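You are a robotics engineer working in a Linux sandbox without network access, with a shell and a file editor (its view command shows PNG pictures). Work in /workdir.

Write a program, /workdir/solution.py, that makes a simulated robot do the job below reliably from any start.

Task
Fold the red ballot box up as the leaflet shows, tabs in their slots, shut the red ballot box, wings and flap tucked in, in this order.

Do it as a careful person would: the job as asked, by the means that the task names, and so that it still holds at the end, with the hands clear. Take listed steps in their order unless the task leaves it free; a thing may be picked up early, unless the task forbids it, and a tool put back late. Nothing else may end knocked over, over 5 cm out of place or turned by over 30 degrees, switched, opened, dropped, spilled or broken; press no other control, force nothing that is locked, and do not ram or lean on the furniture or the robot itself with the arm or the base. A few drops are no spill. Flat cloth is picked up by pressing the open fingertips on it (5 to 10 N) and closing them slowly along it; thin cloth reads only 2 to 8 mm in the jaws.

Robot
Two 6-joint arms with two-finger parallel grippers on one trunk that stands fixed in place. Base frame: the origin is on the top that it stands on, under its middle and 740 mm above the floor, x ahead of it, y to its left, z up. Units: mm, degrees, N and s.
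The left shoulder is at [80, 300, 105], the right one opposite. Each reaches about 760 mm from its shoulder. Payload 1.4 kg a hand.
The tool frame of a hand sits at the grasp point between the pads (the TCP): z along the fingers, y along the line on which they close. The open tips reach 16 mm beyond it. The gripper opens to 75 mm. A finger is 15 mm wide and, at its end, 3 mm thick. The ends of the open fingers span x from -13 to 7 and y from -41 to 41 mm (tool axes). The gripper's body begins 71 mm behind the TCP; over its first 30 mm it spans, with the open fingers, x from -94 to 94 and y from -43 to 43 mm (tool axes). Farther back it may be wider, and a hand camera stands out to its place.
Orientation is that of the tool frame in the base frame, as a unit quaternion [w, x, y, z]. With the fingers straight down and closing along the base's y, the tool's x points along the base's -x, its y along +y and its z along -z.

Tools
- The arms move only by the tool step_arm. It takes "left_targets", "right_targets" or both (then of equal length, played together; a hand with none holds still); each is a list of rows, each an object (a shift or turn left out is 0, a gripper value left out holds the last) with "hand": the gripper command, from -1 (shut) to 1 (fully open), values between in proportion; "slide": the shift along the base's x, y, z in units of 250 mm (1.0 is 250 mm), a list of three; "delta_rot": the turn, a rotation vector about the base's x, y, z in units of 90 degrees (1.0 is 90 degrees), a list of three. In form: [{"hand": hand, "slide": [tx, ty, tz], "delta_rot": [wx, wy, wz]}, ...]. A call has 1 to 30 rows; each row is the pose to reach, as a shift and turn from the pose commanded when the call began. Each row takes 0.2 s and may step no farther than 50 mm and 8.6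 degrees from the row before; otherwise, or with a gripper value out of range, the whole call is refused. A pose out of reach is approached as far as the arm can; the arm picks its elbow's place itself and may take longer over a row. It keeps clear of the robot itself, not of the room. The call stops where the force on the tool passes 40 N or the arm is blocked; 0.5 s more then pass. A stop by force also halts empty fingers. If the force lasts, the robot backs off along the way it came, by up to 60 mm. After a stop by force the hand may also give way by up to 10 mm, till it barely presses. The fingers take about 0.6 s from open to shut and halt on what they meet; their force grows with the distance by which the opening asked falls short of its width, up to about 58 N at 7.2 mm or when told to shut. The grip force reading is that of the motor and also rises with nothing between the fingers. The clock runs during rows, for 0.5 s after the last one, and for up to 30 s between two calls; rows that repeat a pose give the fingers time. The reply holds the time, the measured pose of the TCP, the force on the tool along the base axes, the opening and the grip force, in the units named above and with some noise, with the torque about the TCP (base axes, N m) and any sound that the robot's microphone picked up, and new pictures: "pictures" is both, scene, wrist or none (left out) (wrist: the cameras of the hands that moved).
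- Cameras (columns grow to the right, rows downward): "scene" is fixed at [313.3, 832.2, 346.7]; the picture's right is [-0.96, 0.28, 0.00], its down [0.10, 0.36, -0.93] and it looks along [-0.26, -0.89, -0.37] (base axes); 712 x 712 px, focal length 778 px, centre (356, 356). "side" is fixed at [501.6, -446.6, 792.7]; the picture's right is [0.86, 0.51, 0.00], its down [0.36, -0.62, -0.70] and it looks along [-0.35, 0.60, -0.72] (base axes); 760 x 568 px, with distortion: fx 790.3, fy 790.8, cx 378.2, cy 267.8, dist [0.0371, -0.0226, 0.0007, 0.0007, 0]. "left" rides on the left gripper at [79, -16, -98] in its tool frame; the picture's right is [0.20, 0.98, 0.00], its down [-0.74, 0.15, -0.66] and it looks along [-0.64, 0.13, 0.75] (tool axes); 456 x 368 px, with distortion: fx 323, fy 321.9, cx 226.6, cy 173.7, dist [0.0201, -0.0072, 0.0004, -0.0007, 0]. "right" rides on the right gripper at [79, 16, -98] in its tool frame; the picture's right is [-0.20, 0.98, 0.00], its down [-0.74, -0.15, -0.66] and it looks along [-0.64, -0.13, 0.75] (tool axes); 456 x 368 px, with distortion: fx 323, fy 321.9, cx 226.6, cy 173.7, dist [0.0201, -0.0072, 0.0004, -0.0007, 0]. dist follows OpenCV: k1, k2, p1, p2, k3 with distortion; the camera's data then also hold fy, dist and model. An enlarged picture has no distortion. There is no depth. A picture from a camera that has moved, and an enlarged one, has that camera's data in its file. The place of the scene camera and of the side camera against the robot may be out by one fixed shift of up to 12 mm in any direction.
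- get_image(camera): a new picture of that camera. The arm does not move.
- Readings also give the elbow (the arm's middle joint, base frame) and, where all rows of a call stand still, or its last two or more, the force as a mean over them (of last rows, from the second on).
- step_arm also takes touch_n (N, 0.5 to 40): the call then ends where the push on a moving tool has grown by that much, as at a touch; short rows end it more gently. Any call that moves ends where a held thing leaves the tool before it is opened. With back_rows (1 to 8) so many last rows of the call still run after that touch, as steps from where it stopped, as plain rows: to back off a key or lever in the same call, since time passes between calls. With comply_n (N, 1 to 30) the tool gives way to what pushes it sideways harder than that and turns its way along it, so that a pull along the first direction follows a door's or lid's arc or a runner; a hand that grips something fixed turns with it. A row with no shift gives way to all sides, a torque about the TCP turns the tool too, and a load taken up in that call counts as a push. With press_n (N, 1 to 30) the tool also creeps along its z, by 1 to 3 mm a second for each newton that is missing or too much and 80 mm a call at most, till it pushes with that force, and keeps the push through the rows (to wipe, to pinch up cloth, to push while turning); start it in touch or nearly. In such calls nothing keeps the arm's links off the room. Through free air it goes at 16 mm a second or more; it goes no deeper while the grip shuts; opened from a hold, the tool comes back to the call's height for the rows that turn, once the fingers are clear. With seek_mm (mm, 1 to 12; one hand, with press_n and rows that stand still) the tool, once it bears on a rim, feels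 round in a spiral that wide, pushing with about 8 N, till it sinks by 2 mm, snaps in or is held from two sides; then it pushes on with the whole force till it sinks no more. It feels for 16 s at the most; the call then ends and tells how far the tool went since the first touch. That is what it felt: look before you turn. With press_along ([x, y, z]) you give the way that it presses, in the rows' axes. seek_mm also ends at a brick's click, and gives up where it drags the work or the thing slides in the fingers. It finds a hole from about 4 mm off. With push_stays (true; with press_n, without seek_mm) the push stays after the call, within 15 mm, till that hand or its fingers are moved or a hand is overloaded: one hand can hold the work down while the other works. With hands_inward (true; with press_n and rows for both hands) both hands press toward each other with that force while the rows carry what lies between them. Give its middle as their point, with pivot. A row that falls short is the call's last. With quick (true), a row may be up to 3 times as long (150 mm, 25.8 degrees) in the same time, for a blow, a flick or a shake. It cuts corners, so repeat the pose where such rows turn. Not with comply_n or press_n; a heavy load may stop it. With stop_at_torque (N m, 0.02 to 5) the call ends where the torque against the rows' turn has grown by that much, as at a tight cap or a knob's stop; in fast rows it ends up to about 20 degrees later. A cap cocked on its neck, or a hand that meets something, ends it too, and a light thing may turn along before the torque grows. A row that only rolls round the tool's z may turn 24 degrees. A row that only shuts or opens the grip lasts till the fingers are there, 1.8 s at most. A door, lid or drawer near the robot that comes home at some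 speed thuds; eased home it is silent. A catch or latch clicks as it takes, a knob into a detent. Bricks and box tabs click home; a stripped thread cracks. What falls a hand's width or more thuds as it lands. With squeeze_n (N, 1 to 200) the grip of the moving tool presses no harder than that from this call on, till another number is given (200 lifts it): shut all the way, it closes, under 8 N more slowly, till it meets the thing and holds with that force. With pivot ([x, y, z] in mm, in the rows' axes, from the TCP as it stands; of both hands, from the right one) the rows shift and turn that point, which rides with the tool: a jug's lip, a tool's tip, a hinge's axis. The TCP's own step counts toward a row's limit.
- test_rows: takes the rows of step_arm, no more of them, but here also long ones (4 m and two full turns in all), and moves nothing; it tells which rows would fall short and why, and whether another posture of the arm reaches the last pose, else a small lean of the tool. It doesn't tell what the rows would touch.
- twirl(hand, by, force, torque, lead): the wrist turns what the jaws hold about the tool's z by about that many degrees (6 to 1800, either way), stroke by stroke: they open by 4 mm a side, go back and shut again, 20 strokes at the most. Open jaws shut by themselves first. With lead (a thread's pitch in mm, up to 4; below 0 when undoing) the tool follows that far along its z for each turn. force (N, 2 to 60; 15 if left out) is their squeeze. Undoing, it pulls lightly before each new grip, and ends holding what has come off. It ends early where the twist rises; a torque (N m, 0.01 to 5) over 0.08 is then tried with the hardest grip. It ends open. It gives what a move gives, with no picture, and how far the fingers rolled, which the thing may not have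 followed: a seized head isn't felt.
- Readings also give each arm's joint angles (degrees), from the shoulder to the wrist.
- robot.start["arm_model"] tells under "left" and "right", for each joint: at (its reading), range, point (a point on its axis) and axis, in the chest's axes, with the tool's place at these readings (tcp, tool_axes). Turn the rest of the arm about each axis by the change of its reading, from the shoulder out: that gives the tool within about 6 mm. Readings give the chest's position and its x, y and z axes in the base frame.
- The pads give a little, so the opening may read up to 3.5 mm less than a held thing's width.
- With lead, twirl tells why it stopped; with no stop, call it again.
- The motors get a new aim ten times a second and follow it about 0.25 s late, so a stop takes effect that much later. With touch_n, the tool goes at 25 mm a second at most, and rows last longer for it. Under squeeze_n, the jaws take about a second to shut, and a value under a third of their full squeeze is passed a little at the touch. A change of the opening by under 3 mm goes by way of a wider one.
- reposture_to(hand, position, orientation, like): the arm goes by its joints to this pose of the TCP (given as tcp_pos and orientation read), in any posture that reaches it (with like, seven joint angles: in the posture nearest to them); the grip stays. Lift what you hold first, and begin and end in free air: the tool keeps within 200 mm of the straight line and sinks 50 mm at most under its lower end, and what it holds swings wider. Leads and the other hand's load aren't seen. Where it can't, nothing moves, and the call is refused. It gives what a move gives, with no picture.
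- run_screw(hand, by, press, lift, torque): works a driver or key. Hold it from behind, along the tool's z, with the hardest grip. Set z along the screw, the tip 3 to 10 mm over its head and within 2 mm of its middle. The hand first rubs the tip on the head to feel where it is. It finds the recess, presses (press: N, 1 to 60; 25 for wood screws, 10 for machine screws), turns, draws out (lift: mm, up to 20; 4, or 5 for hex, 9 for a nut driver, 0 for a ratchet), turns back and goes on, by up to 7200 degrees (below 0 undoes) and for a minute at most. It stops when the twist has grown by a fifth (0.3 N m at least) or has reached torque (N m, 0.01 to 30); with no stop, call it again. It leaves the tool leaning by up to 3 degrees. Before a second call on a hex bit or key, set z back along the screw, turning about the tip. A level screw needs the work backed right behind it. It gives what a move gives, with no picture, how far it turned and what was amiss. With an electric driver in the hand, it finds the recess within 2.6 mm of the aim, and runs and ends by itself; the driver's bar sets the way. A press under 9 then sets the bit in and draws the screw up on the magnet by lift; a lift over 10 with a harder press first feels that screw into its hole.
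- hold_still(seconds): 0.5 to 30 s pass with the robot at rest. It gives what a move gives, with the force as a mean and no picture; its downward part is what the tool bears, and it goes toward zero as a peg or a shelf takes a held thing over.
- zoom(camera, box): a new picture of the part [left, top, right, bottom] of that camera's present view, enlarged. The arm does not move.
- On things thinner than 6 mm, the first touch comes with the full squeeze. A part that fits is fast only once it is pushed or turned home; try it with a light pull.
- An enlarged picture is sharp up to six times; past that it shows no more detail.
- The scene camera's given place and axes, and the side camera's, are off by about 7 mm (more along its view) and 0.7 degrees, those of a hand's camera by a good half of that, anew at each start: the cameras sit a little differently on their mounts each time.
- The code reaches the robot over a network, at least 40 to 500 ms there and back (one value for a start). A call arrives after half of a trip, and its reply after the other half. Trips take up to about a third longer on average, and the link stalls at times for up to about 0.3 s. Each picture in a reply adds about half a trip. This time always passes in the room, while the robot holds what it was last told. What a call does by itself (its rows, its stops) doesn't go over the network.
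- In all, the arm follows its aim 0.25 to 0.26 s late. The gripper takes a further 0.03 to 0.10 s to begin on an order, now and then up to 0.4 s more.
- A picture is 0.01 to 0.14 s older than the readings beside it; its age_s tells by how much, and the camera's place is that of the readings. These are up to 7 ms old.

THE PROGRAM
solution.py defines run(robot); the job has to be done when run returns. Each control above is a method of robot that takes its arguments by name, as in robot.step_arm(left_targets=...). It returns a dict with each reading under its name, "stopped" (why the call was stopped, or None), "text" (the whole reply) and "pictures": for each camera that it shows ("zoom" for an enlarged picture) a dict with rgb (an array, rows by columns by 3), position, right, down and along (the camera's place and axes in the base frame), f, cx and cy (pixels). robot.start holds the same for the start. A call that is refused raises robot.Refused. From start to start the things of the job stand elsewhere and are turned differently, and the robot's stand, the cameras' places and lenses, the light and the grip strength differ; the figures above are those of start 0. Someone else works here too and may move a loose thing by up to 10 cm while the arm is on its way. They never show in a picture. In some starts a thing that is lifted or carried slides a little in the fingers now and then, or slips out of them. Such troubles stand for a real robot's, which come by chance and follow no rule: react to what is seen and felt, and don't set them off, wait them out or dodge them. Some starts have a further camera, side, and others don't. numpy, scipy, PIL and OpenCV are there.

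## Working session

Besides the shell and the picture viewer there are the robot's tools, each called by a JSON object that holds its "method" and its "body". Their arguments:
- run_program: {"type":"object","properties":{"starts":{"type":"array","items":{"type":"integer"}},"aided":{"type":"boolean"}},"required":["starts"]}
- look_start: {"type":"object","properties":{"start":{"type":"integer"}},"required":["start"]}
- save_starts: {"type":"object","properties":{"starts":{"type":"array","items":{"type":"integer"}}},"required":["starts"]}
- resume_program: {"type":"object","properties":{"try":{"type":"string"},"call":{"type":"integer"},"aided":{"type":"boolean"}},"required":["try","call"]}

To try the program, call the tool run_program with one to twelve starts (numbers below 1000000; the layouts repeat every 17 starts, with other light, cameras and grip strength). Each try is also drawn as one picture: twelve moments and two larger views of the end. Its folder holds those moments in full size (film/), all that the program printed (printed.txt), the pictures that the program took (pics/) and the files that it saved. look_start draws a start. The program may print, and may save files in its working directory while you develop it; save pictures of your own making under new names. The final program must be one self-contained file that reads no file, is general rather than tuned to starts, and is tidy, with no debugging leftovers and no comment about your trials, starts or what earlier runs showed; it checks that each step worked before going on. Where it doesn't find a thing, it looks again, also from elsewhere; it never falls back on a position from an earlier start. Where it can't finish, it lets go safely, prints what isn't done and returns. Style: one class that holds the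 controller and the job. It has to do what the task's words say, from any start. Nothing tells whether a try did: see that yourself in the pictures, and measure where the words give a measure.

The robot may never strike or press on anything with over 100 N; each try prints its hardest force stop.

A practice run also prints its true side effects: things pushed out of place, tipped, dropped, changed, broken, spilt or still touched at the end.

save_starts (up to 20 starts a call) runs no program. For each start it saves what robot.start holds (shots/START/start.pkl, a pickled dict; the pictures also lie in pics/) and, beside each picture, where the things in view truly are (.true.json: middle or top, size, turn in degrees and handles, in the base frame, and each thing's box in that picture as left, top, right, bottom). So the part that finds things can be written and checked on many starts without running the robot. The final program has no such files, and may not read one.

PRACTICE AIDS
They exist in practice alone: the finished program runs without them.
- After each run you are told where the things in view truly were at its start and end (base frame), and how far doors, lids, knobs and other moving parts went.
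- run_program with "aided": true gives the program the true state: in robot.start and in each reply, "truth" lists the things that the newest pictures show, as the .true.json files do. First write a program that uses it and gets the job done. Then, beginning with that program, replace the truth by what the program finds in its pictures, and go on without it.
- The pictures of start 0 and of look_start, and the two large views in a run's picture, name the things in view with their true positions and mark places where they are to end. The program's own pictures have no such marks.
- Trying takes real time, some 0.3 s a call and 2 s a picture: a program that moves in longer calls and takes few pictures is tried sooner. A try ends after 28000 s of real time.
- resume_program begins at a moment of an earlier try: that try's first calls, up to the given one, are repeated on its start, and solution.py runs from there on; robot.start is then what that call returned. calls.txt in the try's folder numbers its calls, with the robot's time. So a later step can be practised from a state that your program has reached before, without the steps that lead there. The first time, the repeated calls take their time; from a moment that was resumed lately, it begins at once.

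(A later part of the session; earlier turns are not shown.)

```bash
cd /workdir && ./lg 061 18 334 380 150; echo; ./lg 061 25 430 640 150 | grep -v '^ lack' | head -60
```

```text
look#334 L[-44,-56,25]f[-0,-0,3]g2 [237,3,2] -76/0 
 see x1 ag0.91 least0.20 29s ERR t++4
 plan right [38,39,73,69,25,11,129] z [-64,0,-77] x [-77,0,64] q [24,-5,149,28,47,105] 0.6s
 lack[-2,-1,-1]off[0,0,0]#337 R[133,-75,22]f[1,-0,1]g0 [237,3,2] -76/0 
 lack[0,1,2]off[-2,-1,-1]#338 R[134,-55,19]f[1,-1,1]g0 [237,3,2] -75/0 B=90 L=-13 fe+=8 be+=-38
 lack[0,3,2]off[-2,0,1]#339 R[130,-41,19]f[1,-2,-0]g0 [237,3,2] -75/0 B=90 L=-13 fe+=30 be+=-38
 lack[0,1,-1]off[-2,3,2]#340 R[119,-27,22]f[0,-1,-0]g0 [237,3,2] -75/0 B=90 L=-13 fe+=58 be+=-38
 lack[-0,0,-0]off[-1,4,1]#341 R[104,-18,21]f[1,-1,-1]g0 [237,3,2] -75/0 B=90 L=-13 fe+=85 be+=-38
 lack[1,-2,0]off[-2,4,1]#342 R[86,-15,21]f[1,-0,1]g0 [237,3,2] -75/0 B=90 L=-13 fe+=112 be+=-38
 lack[0,1,-1]off[-1,2,1]#343 R[72,-25,22]f[1,1,-0]g0 [237,3,2] -75/0 B=90 L=-13 fe+=139 be+=-38
 lack[-0,-0,-1]off[-0,2,1]#344 R[61,-36,22]f[1,3,1]g0 [237,3,2] -75/0 B=90 L=-13 fe+=159 be+=-38
look#359 L[-44,-57,25]f[-0,-0,4]g2 [237,3,2] -75/0 B=90 L=-13 fe+=84 be+=-38
 see x3 ag0.93 least0.56 64s ERR t++4
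STEP the back ear is not folded in ['back ear+'] t 786.0 real 1218
 plan right [29,41,67,80,13,8,168] z [-69,58,-44] x [-64,-77,0] q [23,1,165,-48,53,72] 0.5s
 lack[-2,-1,2]off[0,0,0]#361 R[99,106,19]f[1,0,0]g0 [237,3,2] -75/0 
 lack[3,3,1]off[-2,-1,1]#362 R[118,87,19]f[-1,1,-0]g0 [237,3,2] -75/0 B=90 L=-13 fe+=84 be+=-20
 lack[2,3,-1]off[1,1,2]#363 R[131,68,22]f[0,1,-0]g0 [237,3,2] -75/0 B=90 L=-13 fe+=84 be+=3
 lack[1,-0,-2]off[3,4,2]#364 R[133,52,23]f[-0,2,-1]g0 [237,3,2] -76/0 B=90 L=-13 fe+=84 be+=24
 lack[-0,-1,-2]off[4,3,-0]#365 R[129,38,23]f[1,1,-1]g0 [237,3,2] -76/0 B=90 L=-13 fe+=84 be+=45
 lack[-3,-2,1]off[4,2,-1]#366 R[120,26,21]f[1,1,-1]g0 [237,3,2] -76/0 B=90 L=-13 fe+=84 be+=63
 lack[-1,-2,1]off[1,1,-1]#367 R[102,20,21]f[2,1,-0]g0 [237,3,2] -76/0 B=90 L=-13 fe+=84 be+=88
 lack[-1,-1,0]off[-0,-0,-0]#368 R[84,21,21]f[1,1,-0]g0 [237,3,2] -76/0 B=90 L=-13 fe+=84 be+=111
 lack[-1,-0,0]off[-1,-1,0]#369 R[70,28,21]f[2,0,-0]g0 [237,3,2] -76/0 B=90 L=-13 fe+=84 be+=133
 lack[-1,0,0]off[-1,-2,0]#370 R[61,38,21]f[0,-0,-1]g0 [237,3,2] -75/0 B=90 L=-13 fe+=87 be+=156
look#376 L[-44,-57,25]f[-1,-0,4]g2 [237,3,2] -76/0 B=90 L=-13 fe+=70 be+=82
 see x1 ag0.91 least0.36 22s ERR fe++15 t++4
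STEP a side wall is not raised ['outer+'] t 821.9 real 1271
 lack[0,0,1]off[0,0,0]#379 L[-50,-57,30]f[1,0,0]g2 [236,4,14] -76/8 B=90 L=-14 fe+=70 be+=82
 lack[-2,0,-2]off[0,0,0]#380 R[248,-0,14]f[-1,-1,-0]g0 [236,4,14] -76/8 

look#437 L[-44,-55,23]f[1,-0,4]g2 [236,7,2] -75/0 B=91 fe+=90 be+=90? o+=90 t+=93 i+=86 w+=88
 see x1 ag0.85 least0.45 21s 
STEP a wing is not folded in ['wing-'] t 1023.2 real 1535
look#450  [237,-5,2] -105/0 B=91 fe+=90 be+=90? o+=90 t+=93 i+=86 w+=88
 see x1 ag0.86 least0.35 9s 
look#463 R[1,-53,22]f[-0,-0,3]g2 [237,-3,2] -105/1 B=91 L=2 fe+=90? be+=90? o+=90 t+=93 i+=86 w+=88
 see x1 ag0.90 least0.33 24s 
look#471  [237,-3,2] -105/0 
 see x1 ag0.86 least0.38 12s 
look#484 R[1,-53,23]f[-1,-0,4]g2 [237,-3,2] -105/1 B=91 L=2 fe+=90? be+=90? o+=90 t+=93 i+=86 w+=88
 see x1 ag0.89 least0.33 25s 
look#492  [237,-3,2] -105/0 
 see x1 ag0.86 least0.31 13s 
look#505 R[0,-53,25]f[-1,-0,5]g2 [236,-2,2] -105/0 B=91 L=2 fe+=90? be+=90? o+=90 t+=93 i+=86 w+=88
 see x1 ag0.90 least0.33 28s 
look#513  [236,-2,2] -105/0 
 see x1 ag0.87 least0.31 14s 
look#526 R[0,-54,24]f[1,-0,4]g2 [236,-3,2] -104/0 B=91 L=2 fe+=90? be+=90? o+=90 t+=93 i+=86 w+=88
 see x1 ag0.90 least0.33 27s 
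look#534  [236,-3,2] -104/0 
 see x1 ag0.86 least0.44 16s 
look#547 R[-0,-54,24]f[-0,-0,4]g2 [236,-4,2] -105/0 B=91 L=2 fe+=90? be+=90? o+=90 t+=93 i+=86 w+=88
 see x1 ag0.90 least0.39 24s 
Trouble: the box could not be brought into place.
look#558  [236,-4,2] -105/0 
 see x1 ag0.86 least0.47 21s 
STEP a wing is not folded in ['wing-'] t 1326.5 real 1881
look#571 R[1,-53,23]f[-0,-0,4]g2 [237,-3,2] -105/0 B=91 L=2 fe+=90? be+=90? o+=90 t+=93 i+=86 w+=87
 see x1 ag0.90 least0.33 43s 
look#579  [237,-3,2] -105/0 
 see x1 ag0.86 least0.44 21s 
look#592 R[1,-53,24]f[0,-1,5]g2 [236,-2,2] -104/0 B=91 L=2 fe+=90? be+=90? o+=90 t+=93 i+=86 w+=87
 see x1 ag0.89 least0.33 39s 
look#600  [236,-2,2] -104/0 
 see x1 ag0.85 least0.41 18s 
look#613 R[0,-54,24]f[1,-1,4]g2 [236,-2,2] -104/0 B=91 L=2 fe+=90? be+=90? o+=90 t+=93 i+=86 w+=87
 see x1 ag0.90 least0.33 34s 
look#621  [236,-2,2] -104/0 
 see x1 ag0.86 least0.35 16s 
look#634 R[0,-54,24]f[-0,-0,4]g2 [237,-3,2] -105/0 B=91 L=2 fe+=90? be+=90? o+=90 t+=93 i+=87 w+=87
 see x1 ag0.90 least0.39 44s 
```

```bash
cd /workdir && ./lg 061 29 540 700 190 | tail -60
```

```text
 lack[-0,0,1]off[0,7,10]#540 R[-21,-38,96]f[0,-2,-1]g62 [251,-4,2] -90/0 B=85 L=68 P=75 fe-=90 be-=90? o-=90 t-=95 i-=85
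 lack[-0,-1,-0]off[0,7,10]#541 R[-21,-31,101]f[1,-3,-0]g50 [251,-4,2] -90/0 B=85 L=64 P=88 fe-=90 be-=90? o-=90 t-=95 i-=85
 lack[-0,2,-0]off[0,7,10]#542 R[-20,-27,104]f[-0,-4,0]g38 [251,-4,2] -90/0 B=85 L=64 P=94 fe-=90 be-=90? o-=90 t-=95 i-=85
 lack[-0,-1,-5]off[0,7,10]#543 R[-20,-28,101]f[-0,-2,3]g38 [251,-4,2] -90/0 B=85 L=66 P=94 fe-=90 be-=90? o-=90 t-=95 i-=85
 lack[-0,-2,-5]off[0,6,6]#544 R[-21,-27,101]f[-0,-2,2]g38 [252,-4,2] -90/0 B=85 L=66 P=97 fe-=90 be-=90? o-=90 t-=95 i-=85
 lack[-0,-2,-4]off[0,4,2]#545 R[-21,-28,100]f[1,-2,3]g38 [252,-4,2] -90/0 
 lack[-0,-5,-11]off[0,2,-1]#546 R[-22,-28,99]f[2,-2,9]g38 [252,-4,2] -90/0 
 lack[-0,5,10]off[0,-2,-10]#547 R[-23,-39,78]f[0,-2,2]g36 [253,-3,2] -89/0 B=89 L=78 P=82 fe-=90 be-=90? o-=90 t-=95 i-=85
 lack[-0,5,11]off[0,2,-1]#548 R[-22,-38,77]f[-0,-3,-0]g38 [254,-3,2] -89/0 B=89 L=79 P=79 fe-=90 be-=90? o-=90 t-=95 i-=85
 lack[-0,-1,2]off[0,6,7]#549 R[-23,-49,77]f[-0,0,0]g75 [254,-3,2] -89/0 B=89 L=75 P=62 fe-=90 be-=90? o-=90 t-=95 i-=85
 lack[-0,-3,-6]off[0,6,7]#550 R[-22,-51,69]f[-0,-1,3]g75 [254,-3,2] -89/0 B=89 L=78 P=57 fe-=90 be-=90? o-=90 t-=95 i-=85
 lack[-0,-2,-4]off[0,4,3]#551 R[-23,-52,68]f[0,0,3]g75 [254,-3,2] -89/0 B=89 L=79 P=56 fe-=90 be-=90? o-=90 t-=95 i-=85
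 lack[-0,-2,-2]off[0,3,-0]#552 R[-23,-52,66]f[0,-1,4]g75 [254,-3,2] -89/0 B=89 L=80 P=56 fe-=90 be-=90? o-=90 t-=95 i-=85
 lack[-0,-3,-10]off[0,1,-2]#553 R[-23,-52,58]f[2,-4,9]g75 [254,-3,2] -89/0 B=88 L=85 P=53 fe-=90 be-=90? o-=90 t-=95 i-=85
 lack[-0,-4,-6]off[0,-1,-10]#554 R[-23,-51,54]f[2,-3,9]g75 [254,-3,2] -89/0 B=88 L=87 P=53 fe-=90 be-=90? o-=90 t-=95 i-=85
 lack[-0,-4,-5]off[0,-4,-15]#555 R[-24,-51,53]f[3,-4,12]g76 [254,-3,2] -89/0 
look#560 L[-89,-21,68]f[0,-1,27]g0 [257,-2,2] -87/0 B=85 L=38 P=55 w+=87 fe-=90 be-=90? o-=90 t-=95 i-=85 w-=86
 see x1 ag0.83 least0.52 16s 
STEP the lid is not shut ['lid', 'flap'] t 1189.2 real 1753
 plan right [92,125,50,30,67,15,254] z [-42,45,-78] x [91,21,-37] q [82,-1,129,21,108,-27] 0.2s
 lack[-0,3,4]off[0,0,0]#563 R[-25,-47,91]f[-1,0,1]g75 [257,-2,2] -87/0 B=85 L=75 P=62 fe-=90 be-=90? o-=90 t-=95 i-=85
 lack[-0,2,4]off[0,3,4]#564 R[-24,-45,91]f[0,-0,0]g75 [257,-2,2] -87/0 B=85 L=74 P=62 fe-=90 be-=90? o-=90 t-=95 i-=85
 lack[-0,2,3]off[0,4,7]#565 R[-24,-45,93]f[1,-1,-1]g75 [257,-2,2] -87/0 
 lack[-0,2,2]off[0,5,9]#566 R[-22,-40,96]f[0,-2,-0]g62 [257,-2,2] -87/0 B=85 L=70 P=74 fe-=90 be-=90? o-=90 t-=95 i-=85
 lack[-0,1,0]off[0,7,10]#567 R[-21,-39,97]f[-0,-2,1]g62 [257,-2,2] -87/0 B=85 L=69 P=74 fe-=90 be-=90? o-=90 t-=95 i-=85
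 lack[-0,-0,-3]off[0,7,10]#568 R[-21,-31,103]f[2,-3,0]g50 [257,-2,2] -87/0 B=85 L=62 P=90 fe-=90 be-=90? o-=90 t-=95 i-=85
 lack[-0,-0,-3]off[0,7,8]#569 R[-21,-31,103]f[1,-3,1]g50 [257,-2,2] -87/0 
 lack[-0,-0,-3]off[0,6,6]#570 R[-21,-31,103]f[-0,-3,1]g50 [257,-2,2] -87/0 
 lack[-0,2,0]off[0,6,4]#571 R[-22,-28,103]f[-1,-3,3]g38 [258,-2,2] -87/0 B=85 L=65 P=99 fe-=90 be-=90? o-=90 t-=95 i-=85
 lack[-0,-1,-3]off[0,6,4]#572 R[-22,-28,99]f[0,-2,4]g38 [258,-2,2] -87/0 B=85 L=66 P=99 fe-=90 be-=90? o-=90 t-=95 i-=85
 lack[-0,-1,-3]off[0,5,1]#573 R[-23,-29,99]f[0,-3,6]g38 [258,-2,2] -87/0 
 lack[-0,-1,-3]off[0,5,-1]#574 R[-23,-29,99]f[0,-4,6]g38 [258,-2,2] -87/0 
 lack[-0,-4,-10]off[0,4,-3]#575 R[-24,-29,98]f[1,-5,10]g39 [258,-2,2] -87/0 B=85 L=66 P=100 fe-=90 be-=90? o-=90 t-=95 i-=85
TEXT 576 ['stopped in row 2 (right hand): the held thing left the tool; the commanded pose is now the measured one']
 lack[-0,-2,11]off[0,1,-11]#577 R[-21,-31,77]f[0,-0,0]g38 [261,-10,2] -87/0 B=85 L=81 P=95 fe-=90 be-=90? o-=90 t-=95 i-=85
 lack[-0,-2,11]off[0,-1,-2]#578 R[-17,-31,77]f[0,0,-0]g38 [261,-10,2] -87/0 
 lack[-0,5,-1]off[0,-3,6]#579 R[-22,-55,80]f[-1,1,1]g75 [243,-6,26] -86/25 
 lack[-0,4,-1]off[0,2,5]#580 R[-22,-53,80]f[0,-0,2]g74 [243,-6,26] -86/25 
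 lack[-0,2,-1]off[0,5,5]#581 R[-21,-52,79]f[0,-1,2]g74 [244,-6,25] -86/25 
 lack[-0,0,-4]off[0,5,5]#582 R[-24,-54,67]f[0,-1,4]g74 [243,-6,28] -86/28 F=86 B=85 L=81 P=92 fe-=90 be-=90? o-=90 t-=94 i-=85
 lack[-0,-0,-1]off[0,5,2]#583 R[-23,-54,64]f[-0,-1,4]g74 [242,-6,28] -86/29 F=85 B=85 L=82 P=92 fe-=90 be-=90? o-=90 t-=94 i-=85
 lack[-0,-2,-14]off[0,5,2]#584 R[-24,-54,62]f[3,-3,12]g74 [242,-6,29] -86/30 F=84 B=85 L=82 P=91 fe-=89 be-=90? o-=90 t-=94 i-=86
 lack[0,-5,-13]off[0,3,-8]#585 R[-30,-50,61]f[3,-3,16]g74 [246,-2,31] -88/32 F=84 B=85 L=83 P=90 fe-=89 be-=90? o-=90 t-=93 i-=86
 lack[0,-7,-13]off[0,-1,-18]#586 R[-35,-48,61]f[4,-3,17]g74 [248,1,32] -89/33 F=84 B=85 L=84 P=90 fe-=89 be-=90? o-=90 t-=92 i-=88
look#601 L[-159,-33,4]f[1,-1,4]g0 [159,-153,30] -141/17 F=84 B=84 L=81 P=91 w+=89 fe-=89 be-=89 o-=90 t-=91 i-=88 w-=89
 see x3 ag0.01 least0.03 83s ERR x+95 y+151 yaw+54 F+7 L+6 P-103 w--4
Trouble: the box is not to be made out.
look#626  [160,-153,30] -141/17 F=84 B=84 L=79 P=91 w+=89 fe-=89 be-=89 o-=90 t-=91 i-=88 w-=89
 see x3 ag0.31 least0.17 157s ERR x+9 yaw+7 F+5 L-18 P-7 w--4
UNFINISHED the box is not to be made out
```

```bash
cd /workdir && ./lg 061 29 470 541 120 | sed 's/fe-=90 be-=90? o-=90 t-=95 i-=85//' | head -70; sed -n '/^PANELS/,/^}/p' dev/a_geo.py; sed -n '/^def blank_panels/,/^NAMES/p' dev/a_geo.py | head -50
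```

```text
 lack[-1,-1,-2]off[0,0,0]#472 L[-93,-4,74]f[-0,1,1]g0 [238,2,2] -88/0 B=91 L=-8 w-=84
 lack[-0,-0,-0]off[-0,-1,-1]#473 L[-93,-5,72]f[-0,1,1]g0 [238,2,2] -88/0 
look#479 L[-87,-7,69]f[1,-1,24]g0 [238,2,2] -88/0 B=91 L=-8 w+=86 fe-=90 be-=90 o-=90 t-=94 i-=86 w-=84
 see x1 ag0.82 least0.36 4s 
 lack[-2,-1,7]off[0,0,0]#481 R[2,73,187]f[-0,2,2]g40 [238,2,2] -88/0 B=91 L=-8 fe-=90 be-=90 o-=90 t-=94 i-=86 w-=84
 lack[-1,1,5]off[-2,-1,6]#482 R[1,71,189]f[1,-0,-1]g40 [238,2,2] -88/0 
 lack[-0,0,-2]off[-3,-1,10]#483 R[0,72,196]f[0,-0,-0]g40 [238,2,2] -88/0 
 lack[-0,4,-0]off[-3,-1,10]#485 R[2,59,197]f[0,-2,3]g2 [238,2,2] -88/0 B=91 L=-9 P=28 fe-=90 be-=90 o-=90 t-=94 i-=86 w-
 lack[-0,-2,-0]off[-3,3,10]#486 R[1,71,189]f[1,-1,1]g2 [238,2,2] -88/1 B=87 L=-13 P=58 fe-=90 be-=90 o-=90 t-=94 i-=86 w
 lack[0,-3,-0]off[-3,1,10]#487 R[-1,77,179]f[1,-1,1]g2 [238,2,3] -88/1 B=85 L=-16 P=84 fe-=90 be-=90 o-=90 t-=94 i-=86 w
 lack[0,-0,-0]off[-3,-1,10]#488 R[-2,72,170]f[1,-2,1]g2 [238,2,3] -88/1 B=85 L=-15 P=106 fe-=90 be-=90 o-=90 t-=94 i-=86
look#495 L[-87,-8,69]f[1,-0,24]g0 [238,2,2] -88/0 B=85 L=-8 P=54 w+=86 fe-=90 be-=90 o-=90 t-=95 i-=86 w-=83
 see x1 ag0.88 least0.42 9s 
STEP the lid is not folded ['lid'] t 1071.9 real 1590
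 plan right [53,129,85,55,106,7,231] z [-57,41,-71] x [82,29,-50] q [79,-11,131,16,104,-32] 0.1s
 lack[0,7,5]off[0,0,0]#498 R[-26,31,153]f[-2,2,1]g0 [238,2,2] -88/0 B=91 L=16 P=54 fe-=90 be-=90 o-=90 t-=95 i-=86 w-=83
 lack[0,-10,-4]off[0,5,4]#499 R[-26,14,149]f[-1,4,2]g0 [238,2,2] -88/0 B=91 L=28 P=54 fe-=90 be-=90 o-=90 t-=95 i-=85 w-
 lack[0,-25,-30]off[0,-2,1]#500 R[-25,6,149]f[2,6,8]g0 [230,0,2] -92/0 B=91 L=29 P=54 fe-=90 be-=90 o-=90 t-=95 i-=85 w-
 lack[0,11,8]off[0,-12,-9]#501 R[-26,-44,78]f[-0,0,3]g0 [230,0,2] -92/0 B=91 L=83 P=54 fe-=90 be-=90 o-=90 t-=95 i-=85
 lack[-0,7,11]off[0,-3,-3]#502 R[-21,-40,75]f[0,-1,1]g0 [230,0,2] -92/0 B=91 L=85 P=53 fe-=90 be-=90 o-=90 t-=95 i-=85
 lack[-0,3,5]off[0,2,6]#503 R[-19,-36,81]f[1,-0,1]g0 [230,0,2] -92/0 B=91 L=81 P=53 fe-=90 be-=90 o-=90 t-=95 i-=85
look#508 L[-87,-7,69]f[1,-1,24]g0 [230,0,2] -92/0 B=91 L=48 P=53 w+=88 fe-=90 be-=90 o-=90 t-=95 i-=85 w-=88
 see x1 ag0.78 least0.52 14s ERR w--3
STEP the lid is not shut ['lid', 'flap'] t 1096.8 real 1627
 plan right [119,127,31,34,67,14,266] z [-42,45,-78] x [91,21,-37] q [88,3,124,25,114,-17] 0.1s
 lack[0,2,-2]off[0,0,0]#511 R[-26,-46,97]f[1,0,1]g75 [230,0,2] -92/0 B=91 L=69 P=61 fe-=90? be-=90? o-=90 t-=95 i-=85
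 lack[0,2,-0]off[0,2,-1]#512 R[-26,-45,96]f[-0,-1,1]g75 [230,0,2] -92/0 B=91 L=70 P=61 fe-=90? be-=90? o-=90 t-=95 i-=85
 lack[-0,5,5]off[0,2,-1]#513 R[-25,-43,92]f[1,-2,0]g62 [230,0,2] -92/0 B=91 L=68 P=75 fe-=90? be-=90? o-=90 t-=95 i-=85
 lack[-0,3,4]off[0,6,3]#514 R[-25,-41,93]f[1,-2,-0]g62 [230,0,2] -92/0 B=91 L=67 P=78 fe-=90? be-=90? o-=90 t-=95 i-=85
 lack[-0,2,2]off[0,9,7]#515 R[-25,-39,95]f[-0,-3,1]g62 [230,0,2] -92/0 B=91 L=66 P=80 fe-=90? be-=90? o-=90 t-=95 i-=85
 lack[-0,1,2]off[0,10,8]#516 R[-24,-33,98]f[1,-3,1]g50 [230,0,2] -92/0 B=91 L=61 P=98 fe-=90? be-=90? o-=90 t-=95 i-=85
TEXT 517 ['stopped in row 2 (right hand): the held thing left the tool; the commanded pose is now the measured one']
 lack[-0,-2,-1]off[0,10,8]#518 R[-24,-23,104]f[1,-4,1]g38 [246,-4,2] -91/0 B=89 L=62 P=87 fe-=90? be-=90? o-=90 t-=95 i-
 lack[-0,-6,-7]off[0,10,8]#519 R[-24,-23,103]f[-0,-2,2]g38 [247,-4,2] -91/0 B=89 L=63 P=88 fe-=90? be-=90? o-=90 t-=95 i
 lack[-0,-5,-2]off[0,5,3]#520 R[-24,-25,98]f[-0,-2,2]g38 [247,-4,2] -91/0 B=89 L=65 P=87 fe-=90? be-=90? o-=90 t-=95 i-=
 lack[-0,-3,-0]off[0,2,1]#521 R[-24,-27,96]f[0,-1,2]g38 [247,-4,2] -91/0 B=89 L=67 P=85 fe-=90? be-=90? o-=90 t-=95 i-=8
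 lack[-0,-2,-0]off[0,-1,0]#522 R[-24,-31,88]f[-1,-2,2]g38 [247,-4,2] -91/0 B=89 L=72 P=78 fe-=90? be-=90? o-=90 t-=95 i-
 lack[-0,-1,2]off[0,-1,0]#523 R[-23,-48,77]f[-2,0,-0]g75 [247,-4,2] -91/0 B=90 L=73 P=55 fe-=90? be-=90? o-=90 t-=95 i-=
 lack[-0,0,2]off[0,-1,0]#524 R[-21,-54,61]f[0,1,2]g75 [247,-4,2] -91/0 B=90 L=83 P=55 fe-=90? be-=90? o-=90 t-=95 i-=85
 lack[-0,-2,-5]off[0,-1,0]#525 R[-22,-53,53]f[2,-3,8]g75 [247,-4,2] -91/0 B=90 L=87 P=45 fe-=90? be-=90? o-=90 t-=95 i-=
 lack[-0,-2,-4]off[0,-2,-4]#526 R[-22,-53,52]f[2,-2,8]g75 [247,-4,2] -91/0 B=90 L=87 P=42 fe-=90? be-=90? o-=90 t-=95 i-
 lack[-0,-2,-4]off[0,-4,-7]#527 R[-22,-53,52]f[2,-2,8]g75 [247,-4,2] -91/0 
look#533 L[-87,-18,68]f[1,0,26]g0 [251,-4,2] -90/0 B=85 L=39 P=53 w+=87  w-=86
 see x1 ag0.76 least0.50 21s ERR x-5
STEP the lid is not shut ['lid', 'flap'] t 1137.2 real 1689
 plan right [91,125,45,31,67,14,259] z [-42,45,-78] x [91,21,-37] q [84,0,127,22,111,-23] 0.4s
 lack[-0,4,3]off[0,0,0]#536 R[-25,-48,92]f[-1,0,1]g75 [251,-4,2] -90/0 B=85 L=73 P=61 
 lack[-0,2,3]off[0,3,2]#537 R[-24,-46,93]f[-1,1,0]g75 [251,-4,2] -90/0 
 lack[-0,2,3]off[0,5,4]#538 R[-24,-45,92]f[0,-2,1]g75 [251,-4,2] -90/0 
 lack[-0,0,4]off[0,6,7]#539 R[-21,-38,94]f[-0,-1,-0]g62 [251,-4,2] -90/0 B=85 L=69 P=75 
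 lack[-0,0,1]off[0,7,10]#540 R[-21,-38,96]f[0,-2,-1]g62 [251,-4,2] -90/0 B=85 L=68 P=75 
 lack[-0,-1,-0]off[0,7,10]#541 R[-21,-31,101]f[1,-3,-0]g50 [251,-4,2] -90/0 B=85 L=64 P=88 fe-=90 be-=90? o-=90 t-=95 i-
PANELS = make_panels()
NAMES = list(PANELS)
INDEX = {name: i for i, name in enumerate(NAMES)}
HOLES = {"lid": [both_halves([(45, 154.5), (45, 162.5)])],
         "front": [[(10 * cosd(a), 10 * sind(a) - 119.3) for a in range(0, 181, 30)]]}
MOMENT = {"front": 210, "back": 210, "lid": 220, "flap": 200, "outer": 130, "top": 120, "inner": 120, "wing": 110,
          "front ear": 62, "back ear": 62}  # N mm at which a crease yields
MARK = {1: "+", -1: "-"}  # the ends of the box
HALF = 1.5  # half the card's thickness
ROLLED = (90, 85, 95, 90, 90)  # the angles of a finished side's panels


def side_panels(end):
    return [name + MARK[end] for name in ("outer", "top", "inner", "front ear", "back ear")]


def sprung(angle):
    """Where a crease comes to rest after a fold to this angle."""
    return 0.6 * angle - 4


def anticlockwise(outline):
    p = np.array(outline, float)
    q = np.roll(p, -1, 0)
    return p if (p[:, 0] * q[:, 1] - p[:, 1] * q[:, 0]).sum() > 0 else p[::-1]


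def half_planes(outline):
    p = anticlockwise(outline)
    e = np.roll(p, -1, 0) - p
    n = np.column_stack([e[:, 1], -e[:, 0]]) / np.linalg.norm(e, axis=1)[:, None]
    return n.T, (n * p).sum(1)


BORDERS = [half_planes(PANELS[name][3]) for name in NAMES]
HOLE_BORDERS = [[half_planes(hole) for hole in HOLES.get(name, [])] for name in NAMES]


def on_panel(i, xy):
    normals, offsets = BORDERS[i]
    inside = (xy @ normals < offsets).all(1)
    for normals, offsets in HOLE_BORDERS[i]:
        inside &= ~(xy @ normals < offsets).all(1)
    return inside


def rim_samples(step):
    """Rows of (panel, x, y, direction x, direction y, whether it is cut or a crease) along all edges."""
    rows = []
    for i, name in enumerate(NAMES):
        for ring in [anticlockwise(PANELS[name][3])] + [anticlockwise(h)[::-1] for h in HOLES.get(name, [])]:
            for a, b in zip(ring, np.roll(ring, -1, 0)):
                t, count = unit(b - a), max(1, round(np.linalg.norm(b - a) / step))
                for p in a + np.outer((np.arange(count) + 0.5) / count, b - a):
                    at_tab = abs(p[0]) > 228 and 17 < abs(p[1]) < 43
                    inward = np.array([[-t[1], t[0]]]) / 2
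                    beyond = [k for k in range(len(NAMES)) if on_panel(k, p - inward)[0]]
                    if not at_tab and on_panel(i, p + inward)[0] and all(k < i for k in beyond):
                        rows.append([i, *p, *t, not beyond])
    return np.array(rows)


def borne_by(crease):
    """The panels that move with a crease."""
    return [crease] + [panel for name in NAMES if PANELS[name][0] == crease for panel in borne_by(name)]


RIM = rim_samples(4)
CORNERS = np.array([[i, x, y] for i, name in enumerate(NAMES) for x, y in PANELS[name][3]])
# The state of the box: x, y, z, yaw, tilt about its x and y, then the angle of every crease.
STATE = {name: i for i, name in enumerate(["x", "y", "z", "yaw", "tilt x", "tilt y"] + NAMES[1:])}
ANYWHERE = 25  # the spread of a crease whose angle is not known


def panel_frames(state):
    """For each panel the turn and shift that take the flat blank to the base frame."""
    r, p = np.empty((len(NAMES), 3, 3)), np.empty((len(NAMES), 3))
    r[0], p[0] = turn(z=state[3]) @ turn(state[4], state[5]), state[:3] + [0, 0, HALF]
    for i, name in enumerate(NAMES[1:], 1):
        parent, (x, y), (dx, dy), _ = PANELS[name]
        j, fold = INDEX[parent], turn(dx * state[5 + i], dy * state[5 + i])
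        r[i], p[i] = r[j] @ fold, p[j] + r[j] @ ([x, y, 0] - fold @ [x, y, 0])
    return r, p


def placed(frames, rows):
    """Where rows of (panel, x, y) are."""
    panel = rows[:, 0].astype(int)
    return np.einsum("nij,nj->ni", frames[0][panel, :, :2], rows[:, 1:3]) + frames[1][panel]


def first_hit(frames, origin, rays, own=-1):
    """How far along each ray the card is met, other than the ray's own panel; infinite where it is not."""
    nearest = np.full(len(rays), np.inf)
    for i, (r, p) in enumerate(zip(*frames)):
        o, d = (origin - p) @ r, rays @ r
        t = (np.sign(o[2]) * HALF - o[2]) / np.where(abs(d[:, 2]) < 1e-9, 1e-9, d[:, 2])
        met = (t > 0) & (t < nearest) & (own != i) & on_panel(i, o[:2] + t[:, None] * d[:, :2])
        nearest[met] = t[met]
    return nearest


def card_distance(frames, points, names=NAMES):
    """Distance of each point from the named panels."""
    nearest = np.full(len(points), np.inf)
    for i in map(INDEX.get, names):
        flat = (points - frames[1][i]) @ frames[0][i]
        beside = (flat[:, :2] @ BORDERS[i][0] - BORDERS[i][1]).max(1)
        nearest = np.minimum(nearest, np.hypot(beside.clip(0), (abs(flat[:, 2]) - HALF).clip(0)))
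    return nearest



def crease_options(state, crease, spread):
    """States with a crease at any angle at which it can rest; a side wall may be curled, or caught upright."""
    roll = [STATE[name + crease[-1]] for name in ("top", "inner")
            if crease.startswith("outer") and spread[STATE[name + crease[-1]]] == ANYWHERE]
    rests = [*product(range(0, 70, 7), range(0, 131, 13)), (90, 180)] if roll else product(range(-42, 115, 5), [0])
    for angle, rolled in rests:
        option = state.copy()
        option[STATE[crease]], option[roll] = angle, rolled / 2
        yield option
```

```bash
cd /workdir && for s in 19 25 27 29 30 32 39; do echo == $s; awk '/^look/{l=$0} /^STEP a wing/{print l; n=0;p=1} p&&/^ lack/{n++; if(n>=2&&n<=4)print; if(n==4)p=0}' runs/061_start$s/log.txt | sed -E 's/ (fe|be|o|i)[+-]=[0-9]+\??//g; s/ lack.*#/ #/; s/\[2[0-9]+,-?[0-9]+,[0-9]\]//' | cut -c1-110 | head -8; done
```

```text
== 19
look#406 R[44,-57,23]f[1,-0,4]g2  -107/0 
 #410 L[-121,77,105]f[-2,3,0]g56  -106/1 B=91 L=-6 w-=18
 #411 L[-109,56,106]f[-2,3,-1]g56  -106/1 B=91 L=-4 w-=56
 #412 L[-87,52,107]f[-2,0,1]g56  -106/1 B=91 L=-7 w-=96
look#422 R[44,-56,23]f[1,0,4]g2  -106/0 B=91 L=-12 w-=88
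 #425 R[46,-58,22]f[1,-2,-0]g2  -76/0 
 #437 L[-45,-56,27]f[-0,0,1]g44  -76/0 B=91 L=-12
 #438 L[-44,-56,24]f[-0,0,0]g44  -76/0 
== 25
look#395 L[-44,-56,23]f[-1,-0,4]g2  -75/0 
 #399 R[121,78,104]f[1,3,-0]g56  -75/1 B=91 L=-5 w+=16
 #400 R[113,59,104]f[4,4,0]g56  -76/1 B=91 L=12 w+=30
 #401 R[90,62,112]f[4,5,1]g56  -75/1 B=91 L=19 w+=20
look#413 L[-44,-54,23]f[-1,-2,5]g2  -77/0 B=91 L=2 t+=93 w+=21
 #416 L[-49,-57,22]f[-0,-1,-1]g2  -76/0 
 #417 L[-45,-56,22]f[-1,-1,-2]g2  -76/0 
 #424 R[121,106,101]f[-1,-0,-1]g56  -75/0 B=91 L=2 t+=93 w+=20
== 27
look#419 L[-44,-58,25]f[-1,-0,4]g2  -75/0 
 #422 R[121,78,105]f[2,4,1]g56  -75/1 B=91 L=-2 w+=19
 #423 R[108,54,105]f[2,2,-1]g56  -75/1 B=91 w+=64
 #424 R[86,50,106]f[3,2,0]g56  -75/1 B=91 L=-4 w+=104
look#433 L[-44,-56,25]f[-0,0,4]g2  -76/0 B=91 L=-7 w+=88
 #436 L[-46,-58,24]f[-0,-2,2]g2  -105/0 
 #450 R[43,-55,29]f[-0,-0,-0]g44  -105/0 B=91 L=-7
 #451 R[46,-56,23]f[0,-1,0]g44  -105/0 
== 29
look#402 R[43,-59,25]f[0,-0,5]g2  -105/0 
 #406 L[-119,78,104]f[-2,3,0]g56  -104/1 B=91 L=-3 w-=16
 #407 L[-110,58,105]f[-2,4,-1]g56  -104/2 B=91 w-=52
 #408 L[-88,51,107]f[-4,2,-0]g56  -104/1 B=91 L=-4 w-=97
look#418 R[43,-58,25]f[0,-0,5]g2  -104/0 B=91 L=-9 w-=84
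 #432 L[-44,-56,27]f[-1,0,1]g44  -76/0 
 #433 L[-45,-57,24]f[1,-1,1]g44  -76/0 
 #436 L[-44,-57,23]f[-0,1,-0]g2  -76/0 
== 30
look#407 L[-44,-57,24]f[-1,-0,5]g2  -74/0 
 #411 R[121,75,105]f[3,4,2]g56  -75/1 B=91 L=-3 w+=16
 #412 R[113,59,105]f[4,2,-0]g56  -75/1 B=91 L=16 w+=20
 #413 R[90,59,110]f[5,5,0]g56  -75/1 B=91 L=23 w+=10
look#425 L[-44,-55,24]f[-0,-2,5]g2  -77/0 B=91 L=4 w+=5
 #429 R[119,72,103]f[-0,2,1]g56  -77/0 B=91 L=11 w+=15
 #430 R[115,59,106]f[3,4,0]g56  -78/0 B=91 L=18 w+=23
 #431 R[93,61,111]f[6,5,1]g56  -77/0 B=91 L=24 w+=20
== 32
look#432 L[-43,-57,25]f[-1,0,4]g2  -75/0 
 #436 R[120,78,104]f[2,4,0]g56  -75/0 B=91 L=-6 w+=19
 #437 R[109,55,106]f[1,3,-1]g56  -75/1 B=91 L=-6 w+=57
 #438 R[86,51,107]f[2,1,0]g56  -75/1 B=91 L=-9 w+=96
look#448 L[-42,-56,25]f[-1,0,4]g2  -76/0 B=91 L=-13 w+=86
 #451 L[-45,-58,24]f[0,-1,1]g2  -105/0 
 #463 R[44,-54,28]f[-1,-1,0]g44  -105/0 B=91 L=-13
 #464 R[46,-55,24]f[0,0,1]g44  -105/0 
== 39
look#391 R[43,-55,25]f[0,-0,4]g2  -105/0 
 #395 L[-120,75,104]f[-2,3,0]g56  -105/1 B=91 L=-2 w-=19
 #396 L[-109,52,105]f[-3,3,-0]g56  -105/1 B=91 L=-4 w-=60
 #397 L[-86,47,107]f[-2,1,-1]g56  -105/1 B=91 L=-8 w-=97
look#407 R[43,-55,25]f[-0,-0,4]g2  -104/0 B=91 L=-11 w-=85
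 #421 L[-45,-56,26]f[0,0,1]g45  -75/0 B=91 L=-11
 #424 L[-44,-58,25]f[1,-2,2]g2  -76/0 
 #432 R[122,107,101]f[1,2,-1]g56  -75/0 B=91 L=-11
```

```bash
cd /workdir && sed -n '1,/^PANELS = /p' dev/a_geo.py
```

```text
import re
from contextlib import suppress
from itertools import product
from types import SimpleNamespace

import cv2
import numpy as np
from scipy.spatial import ConvexHull
from scipy.spatial.distance import cdist
from scipy.spatial.transform import Rotation

# ---------------------------------------------------------------- rotations

def turn(x=0.0, y=0.0, z=0.0):
    """Rotation matrix of a rotation vector in degrees."""
    size = (x * x + y * y + z * z) ** 0.5
    if size < 1e-9:
        return np.eye(3)
    k = np.array([[0, -z, y], [z, 0, -x], [-y, x, 0]]) / size
    return np.eye(3) + np.sin(np.radians(size)) * k + (1 - np.cos(np.radians(size))) * k @ k


def turn_of(matrix):
    return Rotation.from_matrix(matrix).as_rotvec(degrees=True)


def unit(v):
    v = np.asarray(v, float)
    return v / np.linalg.norm(v)


def axes(z, x):
    """Axes with the given z, and x as near to the given one as can be."""
    z = unit(z)
    x = unit(x - z * (z @ x))
    return np.column_stack([x, np.cross(z, x), z])


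def sind(a):
    return np.sin(np.radians(a))


def cosd(a):
    return np.cos(np.radians(a))

# ---------------------------------------------------------------- the arms
# A tool pose is (place of the middle of the fingertips, axes).

HANDS = ("left", "right")
SIGN = {"left": 1, "right": -1}
OTHER = {"left": "right", "right": "left"}
SHOULDER = {h: np.array([60.0, 300.0 * SIGN[h], 105.0]) for h in HANDS}
LOW = np.array([-148, -88, 2, -88, 2, -118.0])
HIGH = np.array([173, 118, 175, 88, 178, 118.0])
HOME = np.array([0, 15, 82, 78, 90, 0.0])
DOWN = np.diag([-1.0, 1.0, -1.0])
TIP = 16.0                                                  # fingertips beyond the TCP
GIVE = np.degrees(1 / np.array([80, 80, 80, 10, 10, 10.0]))  # servo, degrees per N m
FLEX = np.array([0.09, 0.09, 0.08, 0.9, 1.3, 0.9])           # behind the motors, degrees per N m


def chain(hand, q):
    """Tool pose, a point on each joint's axis, and those axes."""
    s = SIGN[hand]
    r = turn(z=-s * q[0])
    p1 = SHOULDER[hand] + 20 * r[:, 0]
    side = r[:, 1]
    p2 = p1 + r @ turn(y=q[1]) @ [0, 0, 264]
    p3 = p2 + r @ turn(y=q[1] + q[2] - 90) @ [245, 0, 60]
    r = r @ turn(y=q[1] + q[2] + q[3] - 180)
    p4, ahead = p3 - 73.9 * r[:, 2], r[:, 0]
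    r = r @ turn(x=s * (q[4] - 90)) @ turn(z=s * q[5])
    return ((p4 + r @ [-44, 0, -166.4 - TIP], r @ DOWN), np.array([SHOULDER[hand], p1, p2, p3, p4, p4]),
            np.array([[0, 0, -s], side, side, side, s * ahead, s * r[:, 2]]))


def joints_for(hand, pose):
    """Joint angles for a tool pose; out of reach, those of the stretched arm."""
    s, (p, r) = SIGN[hand], pose
    wrist = p - (166.4 + TIP) * r[:, 2] - 44 * r[:, 0] - SHOULDER[hand]
    azimuth = np.degrees(np.arctan2(wrist[1], wrist[0]))
    m = turn(z=-azimuth) @ r @ DOWN
    pitch, yaw, roll = np.degrees([np.arctan2(m[0, 2], m[2, 2]), -np.arcsin(np.clip(m[1, 2], -1, 1)),
                                   np.arctan2(m[1, 0], m[1, 1])])
    out, up = np.hypot(*wrist[:2]) - 20 + 73.9 * sind(pitch), wrist[2] + 73.9 * cosd(pitch)
    fore = np.hypot(245, 60)
    bend = np.arccos(np.clip((out ** 2 + up ** 2 - 264 ** 2 - fore ** 2) / (2 * 264 * fore), -1, 1))
    shoulder = np.degrees(np.arctan2(out, up) - np.arctan2(fore * np.sin(bend), 264 + fore * np.cos(bend)))
    elbow = np.degrees(bend + np.arctan2(60, 245))
    return np.array([-s * azimuth, shoulder, elbow, (pitch - shoulder - elbow) % 360 - 180, 90 + s * yaw, s * roll])


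def joint_room(q):
    return min((q - LOW).min(), (HIGH - q).min(), q[2] - 20)


def wrist_reach(q):
    """How far the wrist is from the first joint's axis, near which the arm would swing round."""
    return 20 + 264 * sind(q[1]) + 245 * sind(q[1] + q[2]) - 60 * cosd(q[1] + q[2]) + 73.9 * sind(q[1] + q[2] + q[3])


def torques(hand, q, force, at=(0, 0, 0)):
    """Joint torques (N m) of a force at a point of the tool."""
    (p, r), points, lines = chain(hand, q)
    return (np.cross(p + r @ at - points, force) * lines).sum(1) / 1000


def sag(hand, q):
    """How far the arm's own weight bends each joint."""
    (p, r), pts, lines = chain(hand, q)
    where = np.array([(pts[1] + pts[2]) / 2, (pts[2] + pts[3]) / 2,
                      (pts[3] + pts[4]) / 2 + 30 * SIGN[hand] * lines[4], pts[4] + 20 * r[:, 2],
                      p + r @ [-40, 0, -116]])
    weight = 9.81 * np.array([1.47, 0.98, 0.47, 0.4, 0.55])
    load = np.zeros(6)
    for j in range(1, 6):
        lever = weight[j - 1:] @ (where[j - 1:] - pts[j])
        load[j] = (lever[0] * lines[j, 1] - lever[1] * lines[j, 0]) / 1000
    return FLEX * load


def true_pose(hand, q, error, bent=None):
    """Where the tool is at motor angles q; error: stand shift, stand turn, joint offsets."""
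    p, r = chain(hand, q + error[6:12] + (sag(hand, q) if bent is None else bent))[0]
    stand = turn(*error[3:6])
    return SHOULDER[hand] + error[:3] + stand @ (p - SHOULDER[hand]), stand @ r


def motor_angles(hand, pose, error):
    """The inverse of true_pose."""
    stand = turn(*error[3:6]).T
    q = joints_for(hand, (SHOULDER[hand] + stand @ (pose[0] - SHOULDER[hand] - error[:3]), stand @ pose[1]))
    return q - error[6:12] - sag(hand, q - error[6:12])


def block(xs, ys, zs):
    return np.array([[x, y, z] for x in xs for y in ys for z in zs], float)


# One finger, from its tip back: (z, how far it reaches toward -x, thickness).
FINGER = [(0, -6, 2), (-20, -23, 5.5), (-50, -50, 17), (-68, -88, 26), (-87, -92, 26)]
FINGER_BLOCKS = [np.vstack([block((x, 7), (0, t), (z,)) for z, x, t in pair]) for pair in zip(FINGER, FINGER[1:])]
PALM = block((-94, 12), (-48, 48), (-87, -117))
FINGER_HULLS = [ConvexHull(b).equations for b in FINGER_BLOCKS]
PALM_HULL = ConvexHull(PALM).equations
# The mast and the plates under the arms, as rods (end, end, radius).
STAND = ([((0, 0, 5), (0, 0, 35), 52), ((0, 0, 50), (0, 0, 85), 38), ((0, 0, 80), (-170, 0, 650), 22)]
         + [((x, 211 * s, 44), (x, 389 * s, 44), 14) for x in (41, 62, 83) for s in (1, -1)])


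def arm_rods(hand, q, error):
    """The arm behind the palm as rods (end, end, radius)."""
    (p, r), pts, lines = chain(hand, q + error[6:12])
    side, ahead, y = lines[1], SIGN[hand] * lines[4], -16 * SIGN[hand]
    knee = pts[2] + turn(*(side * -63)) @ unit(pts[3] - pts[2]) * 60
    rods = [(pts[0] - [0, 0, 100], pts[0], 42), (pts[1] - 15 * side, pts[1] + 15 * side, 46), (pts[1], pts[2], 42),
            (pts[2] - 28 * side, pts[2] + 28 * side, 52), (pts[2], knee, 56), (knee, pts[3], 44),
            (pts[3] - 12 * side, pts[3] + 12 * side, 42), (pts[3], pts[4], 38), (pts[4], pts[4] + 75 * ahead, 40),
            (p + r @ [-44, 0, -125], pts[4], 32), (p + r @ [-20, 0, -141], p + r @ [80, y, -124], 7),
            (p + r @ [85, y, -121], p + r @ [87, y, -123], 19)]
    stand = turn(*error[3:6])
    return [(*(SHOULDER[hand] + error[:3] + stand @ (e - SHOULDER[hand]) for e in (a, b)), size) for a, b, size in rods]


def balls_of(rods):
    """Rods as rows of (x, y, z, radius)."""
    ends = np.array([[[*a, size], [*b, size]] for a, b, size in rods], float)
    counts = 1 + (np.linalg.norm(ends[:, 1] - ends[:, 0], axis=1) / ends[:, 0, 3].clip(15)).astype(int)
    return np.vstack([a + np.arange(n + 1)[:, None] / n * (b - a) for (a, b), n in zip(ends, counts)])


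FINGER_SKIN = np.array([[x, y, -z] for z in (0, 7, 14, 21, 30, 40, 50, 59, 68, 78)
                        for reach, thick in [[np.interp(z, [-f[0] for f in FINGER], [f[k] for f in FINGER]) for k in (1, 2)]]
                        for x in np.linspace(reach, 6.5, 2 + int(-reach / 14)) for y in (0, thick)])
BLADE_SKIN = np.array([[x, y, -z] for z in range(0, 69, 2)
                       for reach, thick in [[np.interp(z, [-f[0] for f in FINGER], [f[k] for f in FINGER]) for k in (1, 2)]]
                       for x in (reach, 6.5) for y in (-thick, thick)])
PALM_SKIN = block(np.linspace(-94, 12, 7), np.linspace(-48, 48, 7), (-87, -117))
STAND_BALLS = balls_of(STAND)
NO_ARM = (np.array([[0, 0, 1e4, 0]]),) * 2


def hand_skin(pose, opening):
    """Points on fingers and palm as rows of (x, y, z, 0)."""
    finger = FINGER_SKIN + [0, opening / 2, 0]
    points = np.vstack([finger, finger * [1, -1, 1], PALM_SKIN]) @ pose[1].T + pose[0]
    return np.column_stack([points, np.zeros(len(points))])


def gap(a, b):
    """Least distance between two sets of balls."""
    return (cdist(a[:, :3], b[:, :3]) - a[:, 3:] - b[:, 3]).min()


def arm_shape(hand, q, opening, error):
    """Balls that cover an arm: its root, its forearm, and its hand with the wrist."""
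    rods = arm_rods(hand, q, error)
    return (balls_of(rods[:3]), balls_of(rods[3:6]),
            np.vstack([hand_skin(true_pose(hand, q, error, 0), opening), balls_of(rods[6:])]))


SWEEP = np.array([6, 6, 5.5, 4.5, 3.5, 1.8])  # about how far the hand goes, mm per degree of each joint


def free_way(start, goal, is_free):
    """Joint angles to pass on a free way from start to goal (two growing trees, then short cuts), or None."""
    random = np.random.default_rng(0)

    def reach(a, b, most=np.inf):
        """How far it is free from a toward b."""
        count = int(np.linalg.norm((b - a) * SWEEP) / 11) + 1
        for k in range(count):
            if k >= most or not is_free(a + (b - a) * (k + 1) / count):
                return a + (b - a) * k / count
        return b

    def grow(tree, target, most):
        branch = min(tree, key=lambda way: np.linalg.norm((way[-1] - target) * SWEEP))
        end = reach(branch[-1], target, most)
        if not np.array_equal(end, branch[-1]):
            branch = branch + [end]
            tree.append(branch)
        return branch

    trees, way = [[[start]], [[goal]]], [start, goal] if reach(start, goal) is goal else None
    for k in range(0 if way else 600):
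        near = start + (goal - start) * random.uniform() + random.normal(size=6) * (140 + k / 2) / SWEEP
        one = grow(trees[k % 2], np.clip(near, LOW + 4, HIGH - 4), 10)
        two = grow(trees[1 - k % 2], one[-1], np.inf)
        if np.array_equal(one[-1], two[-1]):
            way = two + one[-2::-1] if k % 2 else one + two[-2::-1]
            break
    if way is None:
        return None
    short, k = [], 0
    while k < len(way) - 1:
        k = next(j for j in range(len(way) - 1, k, -1) if j == k + 1 or reach(way[k], way[j]) is way[j])
        short.append(way[k])
    return short


def tool_turns(leans):
    """Tool axes that lean from straight down by these angles, to all sides and with any roll."""
    return [turn(lean * cosd(side), lean * sind(side)) @ turn(z=roll) @ DOWN
            for lean in leans for side in range(0, 360, 30 if lean else 360) for roll in range(0, 360, 45)]


def blade_turns(inward, leans, slants=(0, 20, -20, 40, -40)):
    """Tool axes whose flat side faces a direction, leaning back from it and slanting across it."""
    across = np.cross(inward, (0, 0, 1))
    return [axes(cosd(slant) * (sind(lean) * np.array(inward) - [0, 0, cosd(lean)]) + sind(slant) * across, side * across)
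            for lean in leans for slant in slants for side in (1, -1)]


def rod_distance(a0, a1, b0, b1):
    """Distance between segments; the arguments broadcast."""
    u, v, w = a1 - a0, b1 - b0, a0 - b0
    uu, vv, uv, uw, vw = ((m * n).sum(-1) for m, n in ((u, u), (v, v), (u, v), (u, w), (v, w)))
    s = np.clip((uv * vw - vv * uw) / (uu * vv - uv * uv + 1e-9), 0, 1)
    t = np.clip((uv * s + vw) / (vv + 1e-9), 0, 1)
    s = np.clip((uv * t - uw) / (uu + 1e-9), 0, 1)
    return np.linalg.norm(w + s[..., None] * u - t[..., None] * v, axis=-1)

# ---------------------------------------------------------------- the box
# Box axes: x along the floor, y toward the lid, z up. Panels are given as they lie in the flat blank:
# (parent, point on the crease, direction of the crease, outline).

def both_halves(half):
    return half + [(-x, y) for x, y in half[::-1]]


def make_panels():
    ear = [(95, 59.7), (143, 59.7), (146.5, 63), (146.5, 101.5), (122, 115), (95, 117)]
    wing = [(87, 122), (96, 123), (106, 127.5), (116, 136), (126, 148), (134, 159), (141, 170), (141, 203), (87, 222)]
    flap = [(82.7, 228.7), (82.7, 266), (81.2, 273.7), (76.8, 280.1), (70.4, 284.5), (62.7, 286)]
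    panels = {"floor": (None, (0, 0), (1, 0), both_halves([(98.1, -56.5), (98.1, 56.5)])),
              "front": ("floor", (0, -56.5), (-1, 0), both_halves([(95, -119.3), (95, -56.5)])),
              "back": ("floor", (0, 56.5), (1, 0), both_halves([(95, 56.5), (95, 119.6)])),
              "lid": ("back", (0, 119.6), (1, 0), both_halves([(87.5, 119.6), (87.5, 228.7)])),
              "flap": ("lid", (0, 228.7), (1, 0), both_halves(flap))}
    for s, end in ((1, "+"), (-1, "-")):
        for name, parent, crease, outline in (
                ("front ear", "front", 95, [(x, -y) for x, y in ear]), ("back ear", "back", 95, ear),
                ("outer", "floor", 98.1, [(98.1, -57.8), (161.2, -57.8), (161.2, 57.8), (98.1, 57.8)]),
                ("top", "outer" + end, 161.2, [(161.2, -53.7), (168, -53.7), (168, 53.7), (161.2, 53.7)]),
                ("inner", "top" + end, 168, [(168, -53.7), (228.3, -51), (228.3, 51), (168, 53.7)]),
                ("wing", "lid", 87, wing)):
            panels[name + end] = (parent, (s * crease, 0), (0, -s), [(s * x, y) for x, y in outline])
    return panels


PANELS = make_panels()
```

```bash
cd /workdir && for s in 19 25 27 29 32 39; do echo == $s; awk '/^STEP a wing/{p=1} p&&/^ lack.*g(1[0-4]|[5-9]) /{print; q=1} q&&/^look/{print;getline;print;p=0;q=0}' runs/061_start$s/log.txt | sed -E 's/ (fe|be|o|i|t)[+-]=[0-9]+\??//g; s/off\[[^]]*\]//; s/\[2[0-9]+,-?[0-9]+,[0-9]\]//; s/ag.*s / /' | cut -c1-110 | paste - - - | sed -E 's/look#[0-9]+ [LR][^ ]* +[^ ]*//' | head -4; done
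```

```text
== 19
 lack[1,0,-1]#415 L[-55,55,106]f[-1,2,0]g13  -107/0 B=91 L=-6 w-=165	 B=91 L=-12 w-=88	 see x1  
 lack[-2,2,-2]#455 R[56,49,107]f[3,1,0]g12  -75/0 B=91 L=-2 w+=165	 B=91 L=-6 w+=84 w-=88	 see x1  
== 25
 lack[2,6,1]#406 R[52,49,104]f[5,2,5]g12  -75/0 B=91 L=22 w+=18	 B=91 L=2 w+=21	 see x1  
 lack[-1,2,-1]#430 R[55,48,106]f[2,-0,-0]g11  -75/0 B=91 L=5 w+=169	 B=91 w+=88	 see x1  
== 27
 lack[-3,1,-2]#427 R[57,53,107]f[1,1,1]g12  -75/0 B=91 L=-3 w+=166	 B=91 L=-7 w+=88	 see x1  
 lack[1,1,-2]#469 L[-55,49,107]f[-1,0,-0]g10  -105/0 B=91 L=3 w-=169	 B=91 w+=88 w-=87	 see x1  ERR w--42
 lack[4,1,1]#486 L[-58,49,104]f[-2,1,-0]g13  -105/0 B=91 w-=164	 B=91 w+=88 w-=90	 see x1  ERR w--45
 lack[4,0,1]#502 L[-58,50,104]f[-2,0,-0]g13  -105/0 B=91 w-=163	 B=91 w+=88 w-=92	 see x1  
== 29
 lack[2,3,-2]#411 L[-56,52,107]f[-3,1,0]g13  -105/0 B=91 L=-4 w-=164	 B=91 L=-9 w-=84	 see x1  
 lack[-4,2,-1]#450 R[58,48,106]f[3,1,0]g13  -75/0 B=91 L=-2 w+=162 w-=84	 B=91 L=-8 w+=86 w-=84	 see x1  
== 32
 lack[-2,2,-2]#441 R[56,53,106]f[1,2,0]g12  -75/0 B=91 L=-5 w+=165	 B=91 L=-13 w+=86	 see x1  
 lack[2,3,0]#481 L[-56,47,105]f[-2,1,0]g12  -105/0 B=91 w-=164	 B=91 L=-9 w+=86 w-=86	 see x1  
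== 39
 lack[4,-0,-1]#400 L[-58,52,106]f[-3,-0,-0]g12  -105/0 B=91 L=-4 w-=164	 B=91 L=-11 w-=85	 see x1  
```

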